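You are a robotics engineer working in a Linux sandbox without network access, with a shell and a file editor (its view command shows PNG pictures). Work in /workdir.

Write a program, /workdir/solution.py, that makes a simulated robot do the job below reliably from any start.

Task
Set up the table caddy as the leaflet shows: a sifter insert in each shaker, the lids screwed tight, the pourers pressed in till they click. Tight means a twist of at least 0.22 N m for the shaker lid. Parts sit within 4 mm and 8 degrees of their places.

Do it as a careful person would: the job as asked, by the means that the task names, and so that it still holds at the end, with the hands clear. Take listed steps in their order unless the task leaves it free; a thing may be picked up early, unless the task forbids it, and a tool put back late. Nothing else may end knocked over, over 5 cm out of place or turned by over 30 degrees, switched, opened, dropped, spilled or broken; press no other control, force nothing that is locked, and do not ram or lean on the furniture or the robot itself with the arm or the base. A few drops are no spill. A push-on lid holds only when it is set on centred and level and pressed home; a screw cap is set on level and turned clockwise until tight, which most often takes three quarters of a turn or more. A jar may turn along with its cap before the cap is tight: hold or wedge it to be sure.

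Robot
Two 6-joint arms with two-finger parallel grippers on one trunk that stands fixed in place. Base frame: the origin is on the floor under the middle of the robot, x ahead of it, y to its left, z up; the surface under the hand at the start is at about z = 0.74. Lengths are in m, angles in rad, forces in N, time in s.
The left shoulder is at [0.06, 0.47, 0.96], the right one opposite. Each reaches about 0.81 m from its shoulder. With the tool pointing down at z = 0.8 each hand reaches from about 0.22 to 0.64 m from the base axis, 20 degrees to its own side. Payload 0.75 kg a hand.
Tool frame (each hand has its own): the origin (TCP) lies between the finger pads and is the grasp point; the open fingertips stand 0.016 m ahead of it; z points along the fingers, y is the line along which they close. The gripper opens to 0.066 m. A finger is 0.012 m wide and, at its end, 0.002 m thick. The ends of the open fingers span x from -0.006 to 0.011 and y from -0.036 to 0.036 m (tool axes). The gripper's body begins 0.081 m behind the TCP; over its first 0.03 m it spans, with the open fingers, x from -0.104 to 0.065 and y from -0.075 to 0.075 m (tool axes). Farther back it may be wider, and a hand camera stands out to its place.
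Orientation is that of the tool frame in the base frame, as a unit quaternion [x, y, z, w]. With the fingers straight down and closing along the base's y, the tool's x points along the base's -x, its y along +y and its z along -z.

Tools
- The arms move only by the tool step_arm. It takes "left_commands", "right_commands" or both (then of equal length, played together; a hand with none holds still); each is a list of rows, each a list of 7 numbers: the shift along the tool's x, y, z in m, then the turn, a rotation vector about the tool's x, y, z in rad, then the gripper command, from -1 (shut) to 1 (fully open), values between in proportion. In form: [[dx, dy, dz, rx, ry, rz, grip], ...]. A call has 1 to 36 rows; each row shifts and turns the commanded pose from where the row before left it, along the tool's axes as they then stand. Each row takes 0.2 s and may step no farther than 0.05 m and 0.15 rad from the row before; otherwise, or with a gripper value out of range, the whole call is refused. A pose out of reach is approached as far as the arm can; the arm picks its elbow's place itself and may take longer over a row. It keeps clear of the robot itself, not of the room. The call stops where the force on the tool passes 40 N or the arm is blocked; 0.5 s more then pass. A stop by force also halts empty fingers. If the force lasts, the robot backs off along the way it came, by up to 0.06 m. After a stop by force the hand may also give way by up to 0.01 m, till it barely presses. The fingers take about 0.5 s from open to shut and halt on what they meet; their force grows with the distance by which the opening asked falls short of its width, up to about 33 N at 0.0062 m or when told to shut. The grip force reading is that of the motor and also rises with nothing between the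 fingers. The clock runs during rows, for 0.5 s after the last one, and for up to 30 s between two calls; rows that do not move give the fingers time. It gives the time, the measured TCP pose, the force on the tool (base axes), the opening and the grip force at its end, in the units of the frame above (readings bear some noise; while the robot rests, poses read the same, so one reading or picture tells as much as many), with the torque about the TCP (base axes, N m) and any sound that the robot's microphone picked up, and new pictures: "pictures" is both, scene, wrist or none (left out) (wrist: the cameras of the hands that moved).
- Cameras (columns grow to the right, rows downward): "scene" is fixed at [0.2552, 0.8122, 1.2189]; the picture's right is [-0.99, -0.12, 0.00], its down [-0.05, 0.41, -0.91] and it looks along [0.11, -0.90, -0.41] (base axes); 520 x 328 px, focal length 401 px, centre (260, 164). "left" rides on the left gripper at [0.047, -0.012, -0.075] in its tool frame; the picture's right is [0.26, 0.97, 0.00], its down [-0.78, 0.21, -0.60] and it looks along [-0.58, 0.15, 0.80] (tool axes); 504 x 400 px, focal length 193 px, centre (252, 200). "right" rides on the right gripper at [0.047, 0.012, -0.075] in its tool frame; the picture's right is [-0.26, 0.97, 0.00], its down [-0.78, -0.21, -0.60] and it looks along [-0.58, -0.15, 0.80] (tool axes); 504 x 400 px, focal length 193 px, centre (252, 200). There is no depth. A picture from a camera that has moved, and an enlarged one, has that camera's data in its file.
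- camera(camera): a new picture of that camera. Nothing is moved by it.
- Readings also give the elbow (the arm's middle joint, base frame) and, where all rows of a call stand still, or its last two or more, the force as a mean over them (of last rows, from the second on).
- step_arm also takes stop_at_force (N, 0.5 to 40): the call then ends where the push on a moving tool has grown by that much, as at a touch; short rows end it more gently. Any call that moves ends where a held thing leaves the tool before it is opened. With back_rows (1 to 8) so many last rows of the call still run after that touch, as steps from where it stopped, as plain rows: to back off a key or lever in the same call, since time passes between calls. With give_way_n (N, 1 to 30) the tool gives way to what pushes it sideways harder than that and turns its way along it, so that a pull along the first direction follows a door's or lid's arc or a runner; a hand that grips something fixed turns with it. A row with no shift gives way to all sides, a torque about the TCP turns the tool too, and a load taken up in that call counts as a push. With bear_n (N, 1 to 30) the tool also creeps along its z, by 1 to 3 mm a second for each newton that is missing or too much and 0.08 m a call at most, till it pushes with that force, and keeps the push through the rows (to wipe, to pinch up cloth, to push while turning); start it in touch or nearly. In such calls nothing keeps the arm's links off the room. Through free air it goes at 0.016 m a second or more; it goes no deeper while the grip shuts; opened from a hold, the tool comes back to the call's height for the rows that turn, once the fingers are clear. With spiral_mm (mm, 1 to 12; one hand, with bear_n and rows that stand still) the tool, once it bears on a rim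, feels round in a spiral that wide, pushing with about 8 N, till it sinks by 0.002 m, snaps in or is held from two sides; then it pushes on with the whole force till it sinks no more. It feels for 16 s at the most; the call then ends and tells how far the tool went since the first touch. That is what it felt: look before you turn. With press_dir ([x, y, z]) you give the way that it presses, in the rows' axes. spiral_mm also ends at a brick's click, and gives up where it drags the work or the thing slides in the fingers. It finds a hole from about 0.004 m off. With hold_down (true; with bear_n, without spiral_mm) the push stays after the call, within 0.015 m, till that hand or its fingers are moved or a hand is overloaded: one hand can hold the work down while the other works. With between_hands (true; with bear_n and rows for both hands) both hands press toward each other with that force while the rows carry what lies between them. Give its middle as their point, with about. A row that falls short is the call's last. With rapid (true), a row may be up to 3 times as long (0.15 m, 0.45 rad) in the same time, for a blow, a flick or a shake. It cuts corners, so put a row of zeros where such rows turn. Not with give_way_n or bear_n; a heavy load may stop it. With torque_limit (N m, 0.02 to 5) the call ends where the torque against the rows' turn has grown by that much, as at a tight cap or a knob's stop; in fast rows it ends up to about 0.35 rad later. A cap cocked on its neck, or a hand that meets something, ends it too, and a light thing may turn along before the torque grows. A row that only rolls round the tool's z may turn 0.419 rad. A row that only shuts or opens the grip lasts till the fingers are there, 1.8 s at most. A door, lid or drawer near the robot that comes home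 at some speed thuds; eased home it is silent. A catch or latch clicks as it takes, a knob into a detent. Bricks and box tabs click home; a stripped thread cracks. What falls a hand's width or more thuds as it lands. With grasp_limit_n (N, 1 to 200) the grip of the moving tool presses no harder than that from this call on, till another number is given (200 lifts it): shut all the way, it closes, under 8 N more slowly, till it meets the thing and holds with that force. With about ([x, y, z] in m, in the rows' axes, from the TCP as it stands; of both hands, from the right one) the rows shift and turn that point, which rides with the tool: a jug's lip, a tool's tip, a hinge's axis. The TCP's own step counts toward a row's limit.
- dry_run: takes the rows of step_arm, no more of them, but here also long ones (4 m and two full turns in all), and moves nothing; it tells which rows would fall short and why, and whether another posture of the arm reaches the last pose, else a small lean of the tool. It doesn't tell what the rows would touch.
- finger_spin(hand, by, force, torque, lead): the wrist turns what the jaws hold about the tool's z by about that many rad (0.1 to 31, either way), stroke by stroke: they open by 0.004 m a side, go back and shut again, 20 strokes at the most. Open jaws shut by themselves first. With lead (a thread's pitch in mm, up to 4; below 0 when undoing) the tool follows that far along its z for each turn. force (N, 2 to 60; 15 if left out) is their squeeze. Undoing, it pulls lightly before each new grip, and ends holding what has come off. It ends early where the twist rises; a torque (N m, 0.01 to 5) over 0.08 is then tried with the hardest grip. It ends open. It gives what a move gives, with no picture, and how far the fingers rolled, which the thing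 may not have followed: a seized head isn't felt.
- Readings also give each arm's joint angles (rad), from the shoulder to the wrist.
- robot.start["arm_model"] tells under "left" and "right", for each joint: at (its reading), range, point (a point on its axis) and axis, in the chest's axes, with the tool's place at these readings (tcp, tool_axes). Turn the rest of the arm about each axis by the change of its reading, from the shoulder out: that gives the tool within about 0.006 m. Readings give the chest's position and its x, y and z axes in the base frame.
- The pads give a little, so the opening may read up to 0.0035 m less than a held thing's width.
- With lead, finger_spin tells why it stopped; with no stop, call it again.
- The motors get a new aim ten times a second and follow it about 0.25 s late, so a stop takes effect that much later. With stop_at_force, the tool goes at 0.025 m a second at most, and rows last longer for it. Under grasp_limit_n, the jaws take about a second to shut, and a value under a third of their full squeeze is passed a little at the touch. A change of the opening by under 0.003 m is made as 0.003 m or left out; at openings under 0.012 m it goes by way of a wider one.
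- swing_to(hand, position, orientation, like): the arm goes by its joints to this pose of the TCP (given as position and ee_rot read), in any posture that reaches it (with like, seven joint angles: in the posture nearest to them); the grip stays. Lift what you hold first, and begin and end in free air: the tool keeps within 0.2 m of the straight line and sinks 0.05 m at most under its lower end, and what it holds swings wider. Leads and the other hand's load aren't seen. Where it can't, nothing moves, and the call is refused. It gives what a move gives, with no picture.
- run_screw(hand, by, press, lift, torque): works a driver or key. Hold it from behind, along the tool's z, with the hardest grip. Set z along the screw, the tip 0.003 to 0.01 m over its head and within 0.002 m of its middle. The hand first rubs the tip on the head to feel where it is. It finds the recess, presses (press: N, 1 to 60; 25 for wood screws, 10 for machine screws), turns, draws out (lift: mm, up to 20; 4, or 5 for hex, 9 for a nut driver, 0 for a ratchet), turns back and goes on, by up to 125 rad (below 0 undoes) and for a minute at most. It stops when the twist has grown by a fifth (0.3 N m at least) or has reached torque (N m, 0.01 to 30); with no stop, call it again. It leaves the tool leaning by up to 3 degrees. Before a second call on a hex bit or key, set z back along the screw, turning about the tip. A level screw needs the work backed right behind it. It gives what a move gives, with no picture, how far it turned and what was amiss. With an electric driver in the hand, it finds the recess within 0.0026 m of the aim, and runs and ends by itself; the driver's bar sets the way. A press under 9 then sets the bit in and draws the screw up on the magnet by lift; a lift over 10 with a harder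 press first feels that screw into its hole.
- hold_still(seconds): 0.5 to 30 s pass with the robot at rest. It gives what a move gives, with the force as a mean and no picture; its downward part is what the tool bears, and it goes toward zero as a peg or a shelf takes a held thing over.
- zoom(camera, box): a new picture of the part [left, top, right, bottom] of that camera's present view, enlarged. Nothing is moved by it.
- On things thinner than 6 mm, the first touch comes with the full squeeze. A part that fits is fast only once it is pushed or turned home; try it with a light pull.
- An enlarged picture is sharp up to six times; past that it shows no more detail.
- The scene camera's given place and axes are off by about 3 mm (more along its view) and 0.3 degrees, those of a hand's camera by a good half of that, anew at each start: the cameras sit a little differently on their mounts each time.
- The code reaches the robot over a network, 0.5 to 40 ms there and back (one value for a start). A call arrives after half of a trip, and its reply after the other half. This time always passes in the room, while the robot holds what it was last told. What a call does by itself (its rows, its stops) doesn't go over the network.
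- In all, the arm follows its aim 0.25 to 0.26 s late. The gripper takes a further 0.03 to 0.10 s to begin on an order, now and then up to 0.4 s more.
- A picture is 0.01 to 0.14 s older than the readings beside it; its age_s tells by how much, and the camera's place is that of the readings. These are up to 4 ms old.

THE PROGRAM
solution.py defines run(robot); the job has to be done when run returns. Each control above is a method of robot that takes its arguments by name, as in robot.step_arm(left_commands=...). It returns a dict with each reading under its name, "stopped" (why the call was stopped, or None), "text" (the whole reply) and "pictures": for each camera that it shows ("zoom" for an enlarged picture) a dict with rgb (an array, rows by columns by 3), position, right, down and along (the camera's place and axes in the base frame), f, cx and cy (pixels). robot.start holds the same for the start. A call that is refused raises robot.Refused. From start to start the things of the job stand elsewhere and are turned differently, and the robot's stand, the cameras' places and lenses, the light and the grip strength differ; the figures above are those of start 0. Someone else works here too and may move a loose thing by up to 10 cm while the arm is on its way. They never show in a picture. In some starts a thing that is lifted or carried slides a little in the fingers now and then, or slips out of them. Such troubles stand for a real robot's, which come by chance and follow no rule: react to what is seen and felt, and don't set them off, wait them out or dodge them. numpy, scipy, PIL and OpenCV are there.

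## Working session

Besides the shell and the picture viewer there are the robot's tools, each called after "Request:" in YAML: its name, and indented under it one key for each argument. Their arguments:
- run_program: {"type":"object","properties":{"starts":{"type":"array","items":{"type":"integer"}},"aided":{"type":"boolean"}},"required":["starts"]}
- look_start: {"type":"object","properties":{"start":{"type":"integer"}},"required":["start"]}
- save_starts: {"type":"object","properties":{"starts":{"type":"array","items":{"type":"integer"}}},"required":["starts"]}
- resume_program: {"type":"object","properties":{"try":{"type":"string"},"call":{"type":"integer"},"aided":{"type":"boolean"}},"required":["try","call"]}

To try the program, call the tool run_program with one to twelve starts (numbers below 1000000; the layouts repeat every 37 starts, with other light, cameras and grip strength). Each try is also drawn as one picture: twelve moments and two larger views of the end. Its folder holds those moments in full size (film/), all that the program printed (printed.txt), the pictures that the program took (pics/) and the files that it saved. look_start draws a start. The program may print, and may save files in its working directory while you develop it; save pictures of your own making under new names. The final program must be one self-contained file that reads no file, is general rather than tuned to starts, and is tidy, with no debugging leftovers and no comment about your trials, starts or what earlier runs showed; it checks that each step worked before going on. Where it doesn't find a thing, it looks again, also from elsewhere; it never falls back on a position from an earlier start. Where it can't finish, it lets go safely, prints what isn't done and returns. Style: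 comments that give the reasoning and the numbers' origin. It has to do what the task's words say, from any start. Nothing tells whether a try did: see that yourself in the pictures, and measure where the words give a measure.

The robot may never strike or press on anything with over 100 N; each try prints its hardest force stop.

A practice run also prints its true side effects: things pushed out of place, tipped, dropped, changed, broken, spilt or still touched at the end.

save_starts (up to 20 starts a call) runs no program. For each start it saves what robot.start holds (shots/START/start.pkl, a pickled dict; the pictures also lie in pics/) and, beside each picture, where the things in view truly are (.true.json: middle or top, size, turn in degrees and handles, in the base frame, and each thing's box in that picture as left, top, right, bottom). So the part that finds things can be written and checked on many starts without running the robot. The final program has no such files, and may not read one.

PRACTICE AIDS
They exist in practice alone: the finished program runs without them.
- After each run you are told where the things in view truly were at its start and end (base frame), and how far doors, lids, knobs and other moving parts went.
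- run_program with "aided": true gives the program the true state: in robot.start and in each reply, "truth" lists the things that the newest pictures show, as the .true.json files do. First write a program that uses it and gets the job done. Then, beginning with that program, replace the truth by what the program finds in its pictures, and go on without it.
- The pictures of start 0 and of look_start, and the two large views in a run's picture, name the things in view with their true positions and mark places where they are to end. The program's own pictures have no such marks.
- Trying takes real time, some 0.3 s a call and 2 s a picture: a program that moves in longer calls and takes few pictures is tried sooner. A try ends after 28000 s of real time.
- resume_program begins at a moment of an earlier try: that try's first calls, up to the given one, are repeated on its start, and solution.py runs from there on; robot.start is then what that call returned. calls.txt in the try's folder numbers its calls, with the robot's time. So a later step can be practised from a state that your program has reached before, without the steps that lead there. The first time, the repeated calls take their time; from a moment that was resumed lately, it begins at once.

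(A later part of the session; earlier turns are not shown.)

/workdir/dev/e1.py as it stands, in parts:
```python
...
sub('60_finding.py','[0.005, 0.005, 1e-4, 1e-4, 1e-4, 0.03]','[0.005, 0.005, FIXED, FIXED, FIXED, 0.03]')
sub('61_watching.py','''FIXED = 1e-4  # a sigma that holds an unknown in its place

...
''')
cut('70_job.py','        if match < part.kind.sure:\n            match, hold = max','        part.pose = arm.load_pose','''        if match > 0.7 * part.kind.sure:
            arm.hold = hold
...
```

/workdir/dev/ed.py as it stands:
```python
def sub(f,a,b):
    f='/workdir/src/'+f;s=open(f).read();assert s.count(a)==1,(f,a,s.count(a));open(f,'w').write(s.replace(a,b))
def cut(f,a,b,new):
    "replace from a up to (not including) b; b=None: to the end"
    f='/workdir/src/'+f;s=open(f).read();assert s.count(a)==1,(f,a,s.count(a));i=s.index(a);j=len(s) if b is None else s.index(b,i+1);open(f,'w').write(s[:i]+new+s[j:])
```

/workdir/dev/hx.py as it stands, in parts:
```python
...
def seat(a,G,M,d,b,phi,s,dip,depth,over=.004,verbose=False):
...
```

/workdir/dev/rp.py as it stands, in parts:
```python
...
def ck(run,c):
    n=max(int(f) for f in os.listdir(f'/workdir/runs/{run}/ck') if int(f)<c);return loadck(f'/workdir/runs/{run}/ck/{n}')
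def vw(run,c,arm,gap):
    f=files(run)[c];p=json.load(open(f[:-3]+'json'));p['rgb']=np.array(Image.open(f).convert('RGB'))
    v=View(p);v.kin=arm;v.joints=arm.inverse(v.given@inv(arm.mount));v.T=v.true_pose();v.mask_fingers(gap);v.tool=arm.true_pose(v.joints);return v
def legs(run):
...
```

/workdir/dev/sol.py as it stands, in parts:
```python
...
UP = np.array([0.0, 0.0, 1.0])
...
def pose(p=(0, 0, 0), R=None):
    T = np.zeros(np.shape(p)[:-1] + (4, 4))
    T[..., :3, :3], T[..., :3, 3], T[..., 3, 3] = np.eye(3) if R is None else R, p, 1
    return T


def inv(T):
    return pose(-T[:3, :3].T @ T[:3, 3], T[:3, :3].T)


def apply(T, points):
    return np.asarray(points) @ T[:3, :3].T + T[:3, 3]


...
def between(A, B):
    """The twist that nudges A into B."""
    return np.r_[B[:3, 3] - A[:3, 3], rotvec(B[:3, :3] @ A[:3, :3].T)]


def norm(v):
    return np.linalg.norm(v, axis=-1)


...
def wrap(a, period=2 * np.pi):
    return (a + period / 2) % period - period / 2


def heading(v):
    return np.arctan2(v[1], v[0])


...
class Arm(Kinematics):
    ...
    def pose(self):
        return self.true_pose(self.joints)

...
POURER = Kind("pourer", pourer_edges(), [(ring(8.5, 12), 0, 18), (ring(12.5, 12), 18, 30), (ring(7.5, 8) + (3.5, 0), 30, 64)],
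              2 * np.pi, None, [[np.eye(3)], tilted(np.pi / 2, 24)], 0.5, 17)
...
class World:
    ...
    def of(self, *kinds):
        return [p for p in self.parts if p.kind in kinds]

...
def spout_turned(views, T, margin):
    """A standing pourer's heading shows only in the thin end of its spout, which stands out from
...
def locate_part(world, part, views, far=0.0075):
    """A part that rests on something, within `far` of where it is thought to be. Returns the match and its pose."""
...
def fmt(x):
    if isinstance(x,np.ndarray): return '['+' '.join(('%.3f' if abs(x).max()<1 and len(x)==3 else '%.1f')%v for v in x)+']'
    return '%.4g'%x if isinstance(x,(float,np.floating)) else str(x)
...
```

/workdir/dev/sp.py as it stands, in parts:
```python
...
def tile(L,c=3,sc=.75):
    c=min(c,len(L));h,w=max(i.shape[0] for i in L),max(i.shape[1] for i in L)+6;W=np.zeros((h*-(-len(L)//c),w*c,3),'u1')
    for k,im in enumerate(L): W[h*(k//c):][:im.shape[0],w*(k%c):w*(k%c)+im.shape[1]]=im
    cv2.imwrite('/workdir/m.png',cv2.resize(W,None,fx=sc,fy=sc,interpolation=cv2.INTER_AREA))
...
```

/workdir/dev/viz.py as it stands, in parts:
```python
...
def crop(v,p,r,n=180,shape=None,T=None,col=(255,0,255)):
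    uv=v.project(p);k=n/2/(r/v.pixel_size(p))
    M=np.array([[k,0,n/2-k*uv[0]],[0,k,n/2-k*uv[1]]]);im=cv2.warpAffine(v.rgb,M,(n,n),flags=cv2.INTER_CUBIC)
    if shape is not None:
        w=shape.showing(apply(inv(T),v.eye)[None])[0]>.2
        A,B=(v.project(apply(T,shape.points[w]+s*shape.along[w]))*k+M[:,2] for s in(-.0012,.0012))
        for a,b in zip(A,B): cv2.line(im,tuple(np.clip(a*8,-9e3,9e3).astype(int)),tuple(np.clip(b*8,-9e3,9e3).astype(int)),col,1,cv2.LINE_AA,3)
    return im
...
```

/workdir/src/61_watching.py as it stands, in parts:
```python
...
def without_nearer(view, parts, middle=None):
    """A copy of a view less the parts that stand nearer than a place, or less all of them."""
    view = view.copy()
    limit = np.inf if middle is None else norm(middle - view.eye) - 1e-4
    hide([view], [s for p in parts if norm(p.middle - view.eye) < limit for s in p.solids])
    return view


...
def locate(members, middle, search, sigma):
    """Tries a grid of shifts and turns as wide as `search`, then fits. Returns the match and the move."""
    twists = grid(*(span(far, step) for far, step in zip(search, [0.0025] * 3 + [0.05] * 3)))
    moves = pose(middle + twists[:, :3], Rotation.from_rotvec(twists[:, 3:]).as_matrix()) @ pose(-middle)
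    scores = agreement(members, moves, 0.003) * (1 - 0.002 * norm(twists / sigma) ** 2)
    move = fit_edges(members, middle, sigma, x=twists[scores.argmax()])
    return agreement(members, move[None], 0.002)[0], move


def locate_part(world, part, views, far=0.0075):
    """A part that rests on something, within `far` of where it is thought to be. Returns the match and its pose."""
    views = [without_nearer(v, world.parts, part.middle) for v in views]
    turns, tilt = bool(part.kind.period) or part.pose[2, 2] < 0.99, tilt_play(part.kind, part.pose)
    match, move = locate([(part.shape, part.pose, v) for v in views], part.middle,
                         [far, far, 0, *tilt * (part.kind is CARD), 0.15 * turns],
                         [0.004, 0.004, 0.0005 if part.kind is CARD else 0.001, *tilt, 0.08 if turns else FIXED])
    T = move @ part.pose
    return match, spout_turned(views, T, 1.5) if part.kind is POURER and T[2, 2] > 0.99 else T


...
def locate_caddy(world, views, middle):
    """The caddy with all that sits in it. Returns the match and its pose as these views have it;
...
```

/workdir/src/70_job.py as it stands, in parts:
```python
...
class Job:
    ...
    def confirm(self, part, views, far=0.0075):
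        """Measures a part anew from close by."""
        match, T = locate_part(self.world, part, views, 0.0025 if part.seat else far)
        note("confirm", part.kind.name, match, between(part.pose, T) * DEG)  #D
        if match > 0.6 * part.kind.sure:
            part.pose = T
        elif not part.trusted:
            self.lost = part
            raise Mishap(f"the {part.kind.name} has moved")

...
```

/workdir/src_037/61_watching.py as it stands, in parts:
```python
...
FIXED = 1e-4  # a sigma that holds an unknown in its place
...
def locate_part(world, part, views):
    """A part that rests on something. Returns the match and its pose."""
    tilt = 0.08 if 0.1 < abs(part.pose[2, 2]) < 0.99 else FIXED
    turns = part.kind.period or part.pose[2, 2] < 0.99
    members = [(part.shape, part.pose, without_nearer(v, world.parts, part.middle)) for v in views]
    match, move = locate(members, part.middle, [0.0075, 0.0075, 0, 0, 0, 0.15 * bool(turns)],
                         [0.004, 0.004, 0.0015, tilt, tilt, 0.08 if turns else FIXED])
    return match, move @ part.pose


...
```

```bash
cd /workdir/runs; for s in 147 150 152 154 156 157; do echo == $s; awk '/LEG pourer/{f=1} f' 043_start$s/log.txt | grep -E "LEG|confirm|held|SEATED|AGAIN|TROUB|grip|press 16" | cut -d' ' -f1,3- | cut -c1-120; done
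```

```text
== 147
1098 LEG pourer right 5.94 0.0242 0.024 0.6 [0.377 -0.224 0.790] chilli oil [0.502 0.024 0.866]
1101 confirm pourer 0.6937 [-0.4 1.1 -0.4 0.0 0.0 -0.0]
1104 confirm pourer 0.7166 [-0.1 -0.0 0.0 -0.0 0.0 -0.1]
1108 grip 0.0155 0.0242 [2.4 1.7 1.9 0.1 -0.3 0.1]
1113 held 0.5032 [-0.4 -0.6 0.0 -1.3 -0.4 -1.3] 0.0233
1125 LEG pourer left 0.16 0.0242 0.024 0.45 [0.503 0.026 0.902] olive oil [0.502 0.096 0.866]
1129 confirm pourer 0.6057 [-2.1 -1.7 -0.8 -0.0 -0.0 -1.2]
1132 confirm pourer 0.6341 [0.2 -0.1 -0.2 0.0 -0.0 0.2]
1136 grip 0.0234 0.0242 [0.4 -1.6 -0.2 -0.5 -0.0 0.3]
1141 held 0.565 [-0.8 1.5 -0.3 -0.5 -0.0 0.5] 0.0234
1152  press 16 [-0.4 -0.2 0.2 0.1 -0.3 -0.3] None
1160 SEATED pourer olive oil 0.623 [-0.3 0.9 0.6 0.7 1.6 1.8]
1160 LEG pourer right 3.529 0.0242 0.024 0.6 [0.378 -0.294 0.790] chilli oil [0.501 0.024 0.866]
1164 confirm pourer 0.6326 [0.8 1.9 -0.2 -0.0 -0.0 1.7]
1167 confirm pourer 0.6338 [0.0 0.0 0.0 -0.0 -0.0 0.4]
1171 grip 0.0155 0.0242 [1.9 1.2 1.3 0.3 -0.4 -0.2]
1176 held 0.5328 [0.3 -0.5 -0.9 3.2 0.3 3.3] 0.0232
1187  press 16 [-1.1 -0.1 2.4 -0.2 -0.5 0.1] None
1197 SEATED pourer chilli oil 0.6191 [-0.1 0.5 0.1 -0.2 -0.3 -3.6]
1197 LEG pourer right 2.047 0.0242 0.024 0.45 [0.378 -0.365 0.790] vinegar [0.502 -0.046 0.866]
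1200 confirm pourer 0.6425 [1.6 1.7 0.2 -0.0 0.0 1.7]
1203 confirm pourer 0.643 [-0.2 0.0 -0.1 -0.0 -0.0 0.7]
1207 grip 0.0154 0.0242 [0.3 -1.2 0.7 0.1 -0.1 -0.3]
1212 held 0.5541 [-0.9 -0.4 -0.9 -2.1 -0.0 -2.8] 0.0232
1223  press 16 [0.4 -0.7 1.1 0.3 -0.1 -0.5] None
1231 SEATED pourer vinegar 0.7125 [0.4 0.8 -0.1 -0.3 0.9 -0.1]
== 150
1049 LEG pourer right 1.851 0.0242 0.024 0.3 [0.387 -0.229 0.790] olive oil [0.358 0.073 0.866]
1052 confirm pourer 0.6546 [0.4 0.1 -0.1 -0.0 -0.0 -3.6]
1055 confirm pourer 0.6545 [0.2 0.2 0.0 -0.0 -0.0 -1.5]
1059 grip 0.0155 0.0242 [1.8 0.5 0.6 0.4 -0.2 -0.4]
1064 held 0.4811 [-0.9 -0.1 -1.4 -0.0 0.2 -0.0] 0.0232
1075  press 16 [1.1 -0.6 -0.1 0.2 -0.0 0.0] None
1083 SEATED pourer olive oil 0.6847 [0.4 0.9 -1.1 -0.0 -0.4 -0.9]
1083 LEG pourer right 2.281 0.0242 0.024 0.6 [0.388 -0.299 0.790] chilli oil [0.427 0.065 0.866]
1087 confirm pourer 0.598 [-1.4 1.1 0.1 -0.0 -0.0 -2.1]
1090 confirm pourer 0.5989 [-0.1 -0.1 -0.2 -0.0 -0.0 -1.3]
1094 grip 0.0158 0.0242 [0.1 2.5 -0.6 -0.2 -0.5 0.5]
1099 held 0.4917 [-0.1 -0.0 -0.9 0.3 -1.1 1.2] 0.0233
1111  press 16 [0.4 -1.2 5.1 1.8 1.1 -1.6] None
1117 LEG pourer left 0.04 0.0242 0.024 0.3 [0.428 0.065 0.902] chilli oil [0.428 0.065 0.866]
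1123 confirm pourer 0.6489 [-0.7 -0.5 -1.0 -0.0 -0.0 2.9]
1126 confirm pourer 0.6817 [0.3 -0.1 -0.2 -0.0 -0.0 2.2]
1130 grip 0.0234 0.0242 [1.7 1.6 0.3 0.1 -0.2 0.0]
1135 held 0.4199 [-0.3 -1.0 -0.0 -0.2 0.4 0.4] 0.0234
1146  press 16 [-0.4 -0.8 1.0 -0.2 -0.5 0.0] None
1154 SEATED pourer chilli oil 0.6723 [0.5 0.0 -0.1 -0.2 -0.3 0.5]
1154 LEG pourer right 4.57 0.0242 0.024 0.6 [0.388 -0.370 0.790] vinegar [0.497 0.057 0.866]
1159 confirm pourer 0.5645 [-2.2 0.6 0.2 -0.0 -0.0 -0.3]
1162 confirm pourer 0.5929 [0.1 0.3 0.1 -0.0 -0.0 0.1]
1166 grip 0.0155 0.0242 [0.2 -0.2 0.5 -0.4 -0.2 0.3]
1171 held 0.4565 [0.5 -0.3 -0.3 1.2 -0.1 0.5] 0.0232
1182  press 16 [1.1 0.7 4.6 1.9 0.4 -1.6] None
1188 LEG pourer left 0.04 0.0242 0.024 0.3 [0.496 0.056 0.902] vinegar [0.496 0.056 0.866]
1192 confirm pourer 0.6738 [-0.1 1.5 -0.5 -0.0 0.0 0.1]
1195 confirm pourer 0.702 [0.3 -0.3 -0.7 0.0 -0.0 -1.7]
1199 grip 0.0234 0.0242 [1.0 -2.1 0.3 -0.2 -0.1 0.1]
1204 held 0.571 [-0.1 -0.1 -0.4 -0.3 0.2 0.2] 0.0234
1215  press 16 [1.4 -0.3 1.2 -0.1 -0.7 -0.1] None
1223 SEATED pourer vinegar 0.6662 [0.3 -0.0 -0.1 -0.6 0.6 1.3]
== 152
1007 LEG pourer right 5.953 0.0242 0.024 0.6 [0.378 -0.230 0.790] chilli oil [0.508 0.015 0.866]
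1010 confirm pourer 0.6841 [-0.6 0.3 -1.0 0.0 0.0 3.2]
1013 confirm pourer 0.6884 [-0.3 0.4 -0.4 -0.0 0.0 0.4]
1017 grip 0.0219 0.0242 [0.3 0.3 0.3 0.1 -0.0 -0.4]
1022 held 0.4624 [-1.2 0.2 1.2 0.0 -1.1 -0.3] 0.0232
1034 LEG pourer left 0.1678 0.0242 0.024 0.45 [0.508 0.015 0.902] olive oil [0.508 0.085 0.866]
1038 confirm pourer 0.6676 [-1.0 0.7 -0.6 -0.0 0.0 -3.2]
1041 confirm pourer 0.6699 [0.3 -0.4 -0.4 -0.0 0.0 -1.4]
1045 grip 0.0235 0.0242 [1.8 -1.1 1.5 -0.1 -0.1 -0.0]
1050 held 0.5133 [1.1 -1.2 -0.5 -0.9 -0.0 -0.1] 0.0235
1061  press 16 [-0.9 -1.4 0.4 0.0 -0.1 0.0] snap
1070 SEATED pourer olive oil 0.5942 [0.5 0.4 -0.1 0.2 0.0 0.9]
1070 LEG pourer right 2.769 0.0242 0.024 0.6 [0.377 -0.300 0.791] chilli oil [0.507 0.015 0.866]
1074 confirm pourer 0.6303 [-2.8 -1.4 -1.3 0.0 0.0 1.7]
1074 TROUBLE the pourer needs another grasp
1074 LEG pourer right 3.433 0.0242 0.024 -0.6 [0.375 -0.302 0.789] chilli oil [0.507 0.015 0.866]
1078 confirm pourer 0.8373 [-0.4 -0.0 -0.1 -0.0 0.0 2.2]
1081 confirm pourer 0.8645 [-0.1 -0.0 0.2 -0.0 0.0 -0.7]
1085 grip 0.0154 0.0242 [1.7 0.3 0.3 -0.0 -0.2 0.2]
1090 held 0.7063 [1.0 -0.6 -0.7 -0.1 -0.0 0.1] 0.023
1101  press 16 [0.4 -0.3 0.7 0.2 0.2 -0.2] snap
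1110 SEATED pourer chilli oil 0.7949 [0.0 -0.2 -0.5 -0.2 -1.3 -2.2]
1110 LEG pourer right 1.96 0.0242 0.024 0.45 [0.377 -0.371 0.791] vinegar [0.507 -0.055 0.866]
1113 confirm pourer 0.6987 [-1.0 -0.6 -0.9 0.0 0.0 1.1]
1116 confirm pourer 0.6799 [-0.1 0.5 -0.5 -0.0 -0.0 0.1]
1120 grip 0.0154 0.0242 [0.0 -0.8 0.6 0.3 0.1 -0.6]
1125 held 0.5559 [-0.2 -0.1 -0.8 -1.5 0.0 -1.4] 0.0232
1136  press 16 [0.9 0.0 0.8 0.5 0.1 -0.3] None
1144 SEATED pourer vinegar 0.6701 [-0.1 1.0 -0.9 0.1 0.6 1.6]
== 154
1015 LEG pourer right 1.675 0.0242 0.024 0.45 [0.374 -0.373 0.791] vinegar [0.468 0.005 0.866]
1019 confirm pourer 0.622 [-2.3 -0.5 -0.6 -0.0 -0.0 -0.1]
1022 confirm pourer 0.6479 [-0.3 -0.6 -0.8 -0.0 -0.0 -0.2]
1026 grip 0.0154 0.0242 [-0.7 0.4 0.3 -0.4 0.2 0.4]
1031 held 0.5419 [0.7 0.5 -0.7 -0.2 0.1 -0.1] 0.0232
1042  press 16 [0.4 -0.6 1.4 0.3 0.0 -0.1] None
1050 SEATED pourer vinegar 0.5912 [-0.2 0.6 0.3 0.8 0.0 -0.7]
1050 LEG pourer right 1.541 0.0242 0.024 0.3 [0.375 -0.233 0.790] chilli oil [0.469 -0.064 0.866]
1053 confirm pourer 0.6993 [-0.3 -0.7 -0.9 -0.0 -0.0 -3.9]
1056 confirm pourer 0.7312 [-0.0 -0.4 -0.4 -0.0 0.0 -0.7]
1060 grip 0.0154 0.0242 [-0.8 -0.1 -0.1 -0.2 0.0 0.1]
1065 held 0.4887 [0.8 -0.2 -0.8 0.3 0.4 1.5] 0.0235
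1076  press 16 [0.1 0.8 -0.4 0.3 -0.1 0.2] None
1084 SEATED pourer chilli oil 0.5731 [-0.6 -1.2 2.5 -1.0 1.5 -1.9]
1084 LEG pourer right 1.54 0.0242 0.024 0.3 [0.375 -0.303 0.791] olive oil [0.471 -0.135 0.866]
1087 confirm pourer 0.6928 [-1.1 -0.6 -1.3 -0.0 0.0 2.2]
1090 confirm pourer 0.6869 [-0.2 -0.5 -0.6 -0.0 0.0 1.1]
1094 grip 0.0156 0.0242 [-0.2 -0.2 -0.3 -0.1 -0.0 0.5]
1099 held 0.437 [0.4 0.3 -0.7 0.2 0.1 0.8] 0.0235
1110  press 16 [0.0 -0.2 -0.1 0.3 0.0 0.1] snap
1119 SEATED pourer olive oil 0.668 [0.0 -0.1 0.4 -1.4 0.4 -0.6]
== 156
1230 LEG pourer right 1.66 0.0242 0.024 0.45 [0.423 -0.302 0.790] vinegar [0.507 -0.047 0.866]
1233 confirm pourer 0.674 [-1.9 -0.5 -0.5 0.0 -0.0 -0.2]
1236 confirm pourer 0.6924 [-0.1 -0.1 -0.1 0.0 -0.0 -0.1]
1240 grip 0.0159 0.0242 [-0.9 1.2 0.3 -0.1 -0.1 0.2]
1245 held 0.5878 [0.1 -1.4 -0.5 0.7 0.2 1.2] 0.0234
1256  press 16 [0.6 -0.3 0.5 -0.2 -0.3 -0.0] None
1264 SEATED pourer vinegar 0.5556 [-0.0 0.4 0.4 -0.1 0.6 1.7]
1264 LEG pourer right 1.54 0.0242 0.024 0.3 [0.423 -0.232 0.790] olive oil [0.371 -0.076 0.866]
1267 confirm pourer 0.4952 [-5.6 2.3 0.5 -0.0 0.0 6.1]
1267 TROUBLE the pourer needs another grasp
1267 LEG pourer right 0.2 0.0242 0.024 -0 [0.418 -0.229 0.790] olive oil [0.371 -0.076 0.866]
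1270 confirm pourer 0.6952 [3.6 -2.3 -0.5 -0.0 -0.0 -7.6]
1273 confirm pourer 0.7185 [-0.0 -0.0 0.0 -0.0 -0.0 -2.4]
1277 grip 0.0159 0.0242 [-0.0 -0.1 -0.9 0.4 0.0 -0.4]
1282 held 0.5254 [0.1 -1.3 -0.8 0.4 0.2 -1.7] 0.0234
1293  press 16 [-0.5 0.0 -0.7 0.1 -0.1 -0.6] None
1301 SEATED pourer olive oil 0.7388 [-1.7 -0.2 1.7 -0.1 -0.9 1.5]
1301 LEG pourer right 1.54 0.0242 0.024 0.3 [0.423 -0.372 0.790] chilli oil [0.440 -0.062 0.866]
1305 confirm pourer 0.703 [-2.2 -1.1 -0.7 -0.0 0.0 3.8]
1308 confirm pourer 0.6995 [-0.4 -0.3 -0.4 -0.0 0.0 1.8]
1312 grip 0.0159 0.0242 [-0.6 0.3 -0.4 -0.3 -0.0 0.2]
1317 held 0.5415 [-0.7 -1.4 -1.4 -0.2 0.0 -2.1] 0.0234
1328  press 16 [-0.0 0.7 0.0 0.2 -0.1 -0.3] snap
1337 SEATED pourer chilli oil 0.5812 [1.1 0.3 -0.6 0.1 0.2 -0.6]
== 157
1054 LEG pourer right 3.479 0.0242 0.024 0.6 [0.373 -0.423 0.791] olive oil [0.507 0.033 0.866]
1057 confirm pourer 0.6286 [-5.4 -7.3 -0.2 -0.0 -0.0 -18.8]
1057 TROUBLE the pourer needs another grasp
1057 LEG pourer right 4.156 0.0242 0.024 -0.6 [0.375 -0.283 0.790] olive oil [0.507 0.033 0.866]
1061 confirm pourer 0.8068 [-0.9 0.1 -0.4 -0.0 -0.0 -61.7]
1061 TROUBLE the pourer needs another grasp
1061 LEG pourer right 2.079 0.0242 0.024 0.6 [0.374 -0.283 0.790] olive oil [0.507 0.033 0.866]
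1065 confirm pourer 0.63 [0.4 -0.1 0.6 0.0 -0.0 -45.4]
1065 TROUBLE the pourer needs another grasp
1065 LEG pourer right 1.879 0.0242 0.024 0.6 [0.374 -0.283 0.790] olive oil [0.507 0.033 0.866]
1069 confirm pourer 0.6709 [0.2 -0.7 -0.6 0.0 -0.0 -19.0]
1069 TROUBLE the pourer needs another grasp
1069 LEG pourer right 2.322 0.0242 0.024 0.6 [0.374 -0.283 0.790] olive oil [0.507 0.033 0.866]
1073 confirm pourer 0.602 [-4.1 7.6 -0.7 -0.0 0.0 -7.5]
1073 TROUBLE the pourer needs another grasp
1073 LEG pourer right 1.903 0.0242 0.024 0.6 [0.370 -0.276 0.789] olive oil [0.507 0.033 0.866]
1076 confirm pourer 0.6068 [3.2 -8.1 0.4 0.0 0.0 130.8]
1076 TROUBLE the pourer needs another grasp
1076 LEG pourer right 4.386 0.0242 0.024 -0.6 [0.374 -0.353 0.791] olive oil [0.507 0.033 0.866]
1080 confirm pourer 0.8677 [-1.0 -0.2 -0.3 -0.0 0.0 1.5]
1083 confirm pourer 0.8943 [-0.1 0.1 0.1 -0.0 -0.0 -0.5]
1087 grip 0.0162 0.0242 [1.8 -0.2 0.8 -0.2 -0.3 0.1]
1092 held 0.7024 [0.5 0.1 -0.2 -0.3 -0.2 0.2] 0.0235
1104  press 16 [-2.2 0.8 0.7 0.1 0.2 0.2] None
1112 SEATED pourer olive oil 0.8203 [0.0 0.3 -0.5 -0.0 -0.0 -0.3]
1112 LEG pourer right 2.194 0.0242 0.024 0.45 [0.373 -0.284 0.789] chilli oil [0.505 -0.037 0.866]
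1115 confirm pourer 0.7111 [2.4 2.0 0.2 -0.0 0.0 5.0]
1118 confirm pourer 0.7168 [0.0 0.1 -0.3 -0.0 -0.0 0.7]
1122 grip 0.0162 0.0242 [0.3 0.6 1.0 0.1 -0.3 0.1]
1127 held 0.5928 [-0.8 -1.6 -1.6 1.8 0.2 2.6] 0.0235
1138  press 16 [1.9 -0.1 0.8 0.4 -0.2 0.2] snap
1147 SEATED pourer chilli oil 0.6797 [0.1 1.1 -0.6 0.1 -0.0 -3.9]
1147 LEG pourer right 1.279 0.0242 0.024 0.3 [0.368 -0.430 0.791] vinegar [0.505 -0.107 0.866]
1150 confirm pourer 0.7333 [7.0 7.5 -0.1 0.0 0.0 11.7]
1153 confirm pourer 0.768 [0.1 0.5 -0.6 0.0 0.0 5.1]
1157 grip 0.0162 0.0242 [-0.9 -0.2 0.0 0.1 0.1 -0.0]
1162 held 0.5293 [0.5 -1.3 -1.0 -0.9 -0.1 -2.3] 0.0235
1173  press 16 [0.2 -0.6 -0.5 0.5 0.1 0.2] None
1181 SEATED pourer vinegar 0.6882 [-0.4 0.2 -0.5 0.0 0.7 2.3]
```

```bash
cd /workdir/runs && grep -E "TROUBLE|REFOUND|still" 043_*/log.txt | sed 's/043_start//; s/\/log.txt//; s/; the commanded.*//' | cut -c1-130
```

```text
147:423 435 TROUBLE the insert does not go in
147:582 663 TROUBLE the lid has moved
147:602 689 still lid 0.000126
147:611 708 REFOUND lid [0.441 0.291 0.765] [0.062 0.067 0.000] 1
148:948 1262 TROUBLE stopped in row 5 (right hand): the held thing left the tool
148:975 1292 still chilli oil 0.2334
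148:984 1310 REFOUND chilli oil [0.547 -0.350 0.777] [0.003 -0.002 -0.029] -8.624e-07
148:1082 1416 TROUBLE the pourer needs another grasp
149:644 896 TROUBLE the lid needs another grasp
149:945 1336 TROUBLE the pourer needs another grasp
149:949 1339 TROUBLE the pourer needs another grasp
151:215 197 TROUBLE the oregano has moved
151:235 218 still oregano 0.0178
151:244 242 REFOUND oregano [0.608 0.242 0.794] [-0.024 0.067 -0.001] 1
151:247 247 TROUBLE the oregano has moved
151:267 270 still oregano 0.2425
151:276 292 REFOUND oregano [0.597 0.262 0.778] [-0.011 0.020 -0.016] -0.03184
151:550 621 TROUBLE the insert does not go in
151:1103 1471 TROUBLE the chilli oil does not go in
151:1118 1488 TROUBLE the chilli oil has moved
151:1140 1514 still chilli oil 0.1128
151:1150 1538 REFOUND chilli oil [0.414 0.036 0.816] [-0.001 -0.053 0.001] 1
151:1222 1621 TROUBLE the chilli oil does not go in
151:1307 1714 TROUBLE the chilli oil does not go in
151:1344 1754 TROUBLE stopped in row 4 (left hand): the held thing left the tool
151:1371 1785 still chilli oil 0.2006
151:1382 1813 REFOUND chilli oil [0.662 0.015 0.785] [0.108 -0.004 -0.042] -0.3949
151:1725 2187 TROUBLE the pourer needs another grasp
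151:1733 2198 TROUBLE the pourer needs another grasp
151:1746 2212 TROUBLE stopped in row 4 (right hand): the held thing left the tool
151:1747 2213 TROUBLE stopped in row 1 (right hand): the held thing left the tool
151:1769 2238 still pourer 0.2279
151:1779 2270 REFOUND pourer [0.403 -0.316 0.790] [-0.062 0.053 -0.173] 1
151:1782 2274 TROUBLE the pourer needs another grasp
151:1785 2277 TROUBLE the pourer needs another grasp
151:1791 2284 TROUBLE the pourer needs another grasp
151:1798 2290 TROUBLE the pourer needs another grasp
151:1827 2333 TROUBLE the pourer needs another grasp
151:1866 2378 TROUBLE the pourer has moved
151:1886 2403 still pourer 0.0675
151:1895 2426 REFOUND pourer [0.393 -0.385 0.790] [-0.068 -0.078 0.001] 1
151:1898 2435 TROUBLE the pourer has moved
151:1918 2459 still pourer 0.0135
151:2102 2640 REFOUND pourer [0.596 -0.544 0.751] [0.129 -0.316 -0.039] 0.05368
152:199 168 TROUBLE the oregano has moved
152:219 191 still oregano 0.1338
152:240 244 REFOUND oregano [0.508 0.191 0.794] [-0.041 0.020 0.000] 1
152:275 290 TROUBLE the cheese has moved
152:295 314 still cheese 0.5383
152:1074 1404 TROUBLE the pourer needs another grasp
153:1097 1488 TROUBLE the pourer needs another grasp
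155:207 192 TROUBLE the chilli flakes sits badly
155:546 646 TROUBLE the insert sits badly
155:1202 1639 TROUBLE stopped in row 5 (right hand): the held thing left the tool
155:1228 1662 still vinegar 0.2049
155:1237 1683 REFOUND vinegar [0.682 -0.304 0.818] [-0.008 0.000 -0.025] 1
155:1293 1748 TROUBLE the chilli oil has moved
155:1314 1770 still chilli oil 0.2246
155:1323 1791 REFOUND chilli oil [0.544 -0.116 0.778] [0.001 0.028 -0.004] -3.984e-06
155:1361 1853 TROUBLE stopped in row 1 (right hand): the held thing left the tool
155:1383 1878 still chilli oil 0.1759
155:1401 1922 REFOUND chilli oil [0.640 -0.279 0.817] [-0.006 -0.002 -0.063] 1
156:591 676 TROUBLE the fingers missed the lid
156:617 719 still lid 0.08211
156:626 735 REFOUND lid [0.384 0.112 0.764] [0.032 -0.050 -0.001] 1
156:1267 1698 TROUBLE the pourer needs another grasp
157:1057 1370 TROUBLE the pourer needs another grasp
157:1061 1378 TROUBLE the pourer needs another grasp
157:1065 1388 TROUBLE the pourer needs another grasp
157:1069 1402 TROUBLE the pourer needs another grasp
157:1073 1417 TROUBLE the pourer needs another grasp
157:1076 1422 TROUBLE the pourer needs another grasp
158:240 221 TROUBLE the fingers missed the cheese
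158:247 231 TROUBLE the cheese has moved
158:267 251 still cheese 0.2199
158:276 269 REFOUND cheese [0.572 0.317 0.793] [-0.020 -0.006 -0.001] 1
158:710 902 TROUBLE the lid sits badly
```

```bash
cd /workdir/dev && export OMP_NUM_THREADS=1 OPENBLAS_NUM_THREADS=1 && cat > t58.py <<'EOF'
from hd import *
from t54 import ridge,A
L=[]
for run,cs in [('043_start157',(1057,1061,1065,1069,1073,1076)),('043_start156',(1267,)),('043_start149',(945,949)),('043_start148',(1082,)),('043_start153',(1097,)),('043_start151',(1725,))]:
    for c in cs:
        leg=[l for l in legs(run) if l['c']<c][-1];job=ck(run,leg['c']+1);W=job.world;arm=[a for a in job.arms if a.name==leg['arm']][0]
        part=min(W.of(POURER),key=lambda p:norm(p.middle-leg['p']));v=vw(run,c,arm,.038);m,T=locate_part(W,part,[v]);by=heading(W.board[:,0])-np.pi/2
        print(run,c,'prior yaw %.0f new %.0f'%tuple(np.degrees(wrap(heading(X[:,0])-by)) for X in(part.pose,T)),round(m,2),fmt((T-part.pose)[:3,3]*1e3))
        L+=[crop(v,apply(part.pose,UP*.035),.04,200,POURER.seated,X)[...,::-1] for X in(part.pose,T)]
tile(L,6,1)
EOF
python3 t58.py
```

```text
043_start157 1057 prior yaw 0 new -18 0.63 [-5.4 -7.3 -0.2]
043_start157 1061 prior yaw -3 new -64 0.81 [-0.859 0.027 -0.388]
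043_start157 1065 prior yaw -64 new -110 0.63 [0.344 -0.127 0.616]
043_start157 1069 prior yaw -110 new -129 0.68 [0.234 -0.763 -0.719]
043_start157 1073 prior yaw -129 new -131 0.65 [0.021 -0.112 -0.257]
043_start157 1076 prior yaw -136 new -5 0.61 [3.2 -8.2 0.4]
043_start156 1267 prior yaw 3 new 9 0.5 [-5.7 2.4 0.6]
043_start149 945 prior yaw 3 new 1 0.61 [-2.3 -0.0 -1.3]
043_start149 949 prior yaw -3 new 1 0.6 [-3.1 0.5 -1.6]
043_start148 1082 prior yaw -3 new -0 0.62 [0.752 -0.018 -0.445]
043_start153 1097 prior yaw -3 new -1 0.65 [-1.4 1.0 -0.8]
043_start151 1725 prior yaw -4 new -149 0.6 [-1.5 -0.9 0.0]
```

View /workdir/m.png

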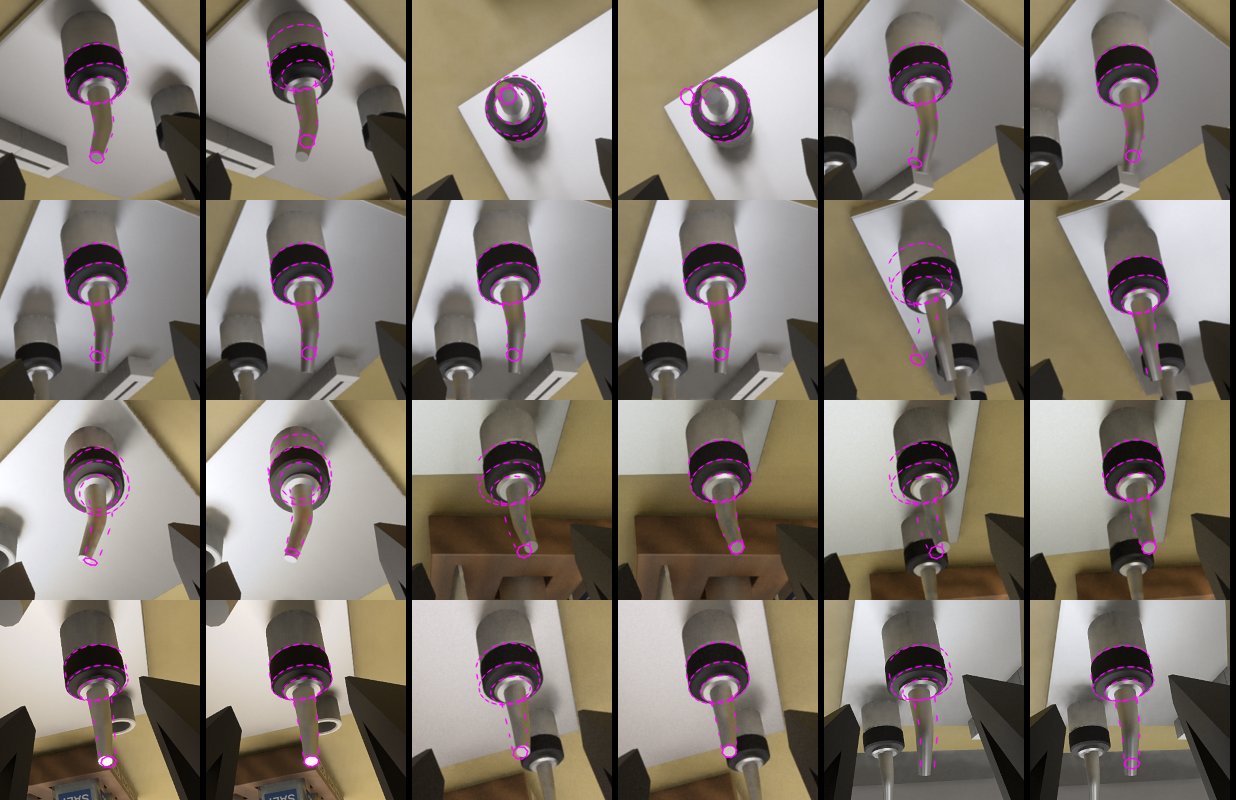

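```bash
cd /workdir/dev && export OMP_NUM_THREADS=1 OPENBLAS_NUM_THREADS=1 && cat > e.py <<'EOF'
from ed import *
sub('61_watching.py','''    T = move @ part.pose
    return match, spout_turned(views, T, 1.5) if part.kind is POURER and T[2, 2] > 0.99 else T
''','''    return match, move @ part.pose
''')
sub('61_watching.py','(1 - 0.002 * norm(twists / sigma) ** 2)','/ (1 + 0.025 * norm(twists / sigma) ** 2)')
sub('61_watching.py','0.003) * / (1','0.003) / (1')
sub('70_job.py','''        if match > 0.6 * part.kind.sure:
            part.pose = T
''','''        if match > 0.6 * part.kind.sure:
            self.world.holders = [(kind, T if H is part.pose else H) for kind, H in self.world.holders]
            part.pose = T
''')
EOF
python3 e.py && cd .. && python3 build.py && cd dev && cat > t59.py <<'EOF'
from hd import *
TR={147:dict(o=4,c=-5),148:dict(o=-2,v=0),149:dict(o=-3,v=1),150:dict(o=-2,c=-8),151:dict(o=-5,v=-1),152:dict(o=3,c=-6,v=7),154:dict(c=-7,o=-6),155:dict(o=0,v=1),156:dict(o=5,v=-10),157:dict(c=-6),158:dict(v=0,c=1)}
L=[];E=[]
for s,tr in TR.items():
    run=f'043_start{s}'
    for leg in legs(run):
        ev=[e for e in leg['ev'] if e[1]=='SEATED']
        if leg['kind'] is not POURER or not ev or leg['seat'][0] not in tr: continue
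        c=ev[0][0];job=ck(run,c+1);W=job.world;arm=[a for a in job.arms if a.name==leg['arm']][0]
        part=[p for p in W.of(POURER) if p.seat and p.seat.name==leg['seat']][0];v=vw(run,c,arm,.038)
        m,cad=locate_caddy(W,[vw(run,c-2,arm,.038)],part.middle);T0=cad@inv(W.caddy)@part.pose
        out=[]
        for base in (part.pose,T0):
            T=base
            for it in range(2):
                m,move=locate([(part.shape,T,without_nearer(v,W.parts,part.middle))],part.middle,[.0025,.0025,0,0,0,.15*(it==0)],[.003,.003,.002,FIXED,FIXED,.2]);T=move@T
            out.append(np.degrees(between(base,T)[5]))
        hc=[e for e in leg['ev'] if e[1]=='held'][-1];hv=vw(run,hc[0],arm,.0232)
        t=tr[leg['seat'][0]];E.append([t]+out);print(s,leg['seat'][0],leg['arm'][0],'lean %.2f'%leg['lean'],'true',t,'est',np.round(out,1),'view az %.0f'%np.degrees(wrap(heading(part.middle-v.eye)-heading(part.pose[:,0]))),round(m,2))
        L.append(crop(v,apply(T,UP*.042),.03,170,POURER.seated,T)[...,::-1])
E=np.array(E);print((E[:,1:]-E[:,:1]).mean(0),(E[:,1:]-E[:,:1]).std(0));tile(L,8,.9)
EOF
python3 t59.py
```

```text
147 o l lean 0.45 true 4 est [-0.7  0.5] view az 96 0.62
147 c r lean 0.60 true -5 est [-7.1 -5.8] view az -180 0.64
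148 o r lean 0.60 true -2 est [-2.9 -1.7] view az 158 0.63
148 v r lean 0.60 true 0 est [-1.1 -1. ] view az -172 0.64
149 o r lean 0.45 true -3 est [-4.3 -5.4] view az 179 0.67
149 v r lean 0.30 true 1 est [1.8 1.9] view az -156 0.62
150 o r lean 0.30 true -2 est [ 0.3 -0.1] view az 68 0.69
150 c l lean 0.30 true -8 est [0.5 1.8] view az 8 0.65
151 o l lean 0.45 true -5 est [-6.5 -5.6] view az 37 0.73
151 v r lean 0.45 true -1 est [-1.7 -1.9] view az 160 0.68
152 o l lean 0.45 true 3 est [1.9 1.7] view az 109 0.6
152 c r lean -0.60 true -6 est [-8.9 -9. ] view az 178 0.74
152 v r lean 0.45 true 7 est [6.4 5.4] view az 172 0.67
154 c r lean 0.30 true -7 est [16.4 11.3] view az -7 0.55
154 o r lean 0.30 true -6 est [12.5  8.9] view az -6 0.65
155 o r lean 0.30 true 0 est [1.8 2.7] view az 54 0.68
155 v r lean 0.60 true 1 est [4.6 1.9] view az 54 0.63
156 v r lean 0.45 true -10 est [-7.8 -6.4] view az -6 0.53
156 o r lean -0.00 true 5 est [3.4 2.5] view az -16 0.76
157 c r lean 0.45 true -6 est [-0.5 -5.3] view az 178 0.69
158 c r lean 0.60 true 1 est [-1.9 -0.5] view az 129 0.68
158 v r lean 0.45 true 0 est [-2.1  1. ] view az 161 0.71
[1.962 1.624] [6.723 5.498]
```

View /workdir/m.png

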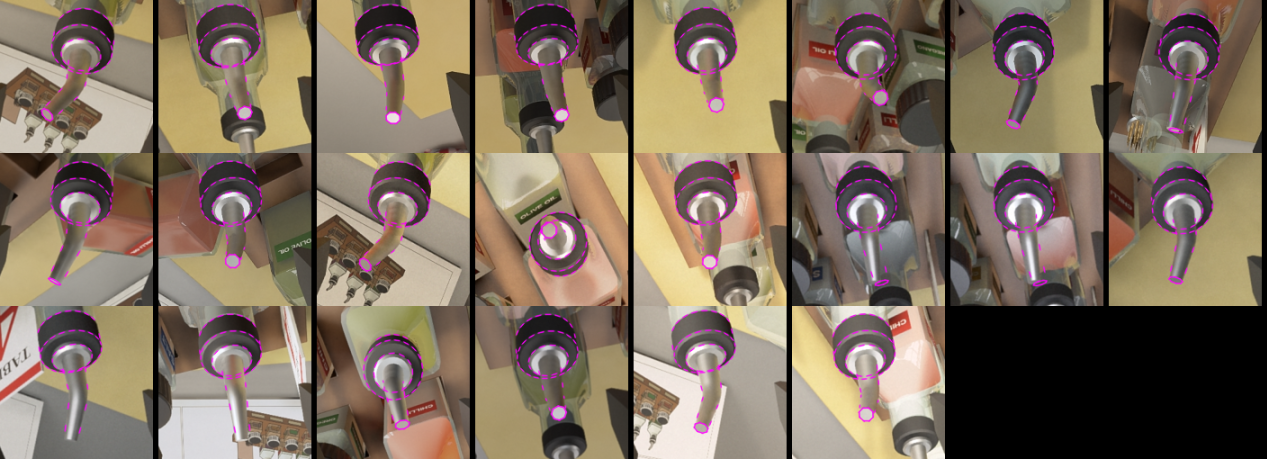

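```bash
cd /workdir; wc -l src/*.py; ls runs | tail -20
```

```text
   114 src/10_geometry.py
    80 src/20_kinematics.py
   191 src/25_arm.py
   142 src/30_views.py
   189 src/40_calibration.py
   268 src/50_shapes.py
    85 src/55_kinds.py
   168 src/58_world.py
   264 src/60_finding.py
    93 src/61_watching.py
   148 src/62_hand.py
    57 src/63_routes.py
   259 src/64_planning.py
   570 src/70_job.py
  2628 total
042_start139
042_start140
042_start141
042_start142
042_start143
042_start144
042_start145
042_start146
043_start147
043_start148
043_start149
043_start150
043_start151
043_start152
043_start153
043_start154
043_start155
043_start156
043_start157
043_start158
```

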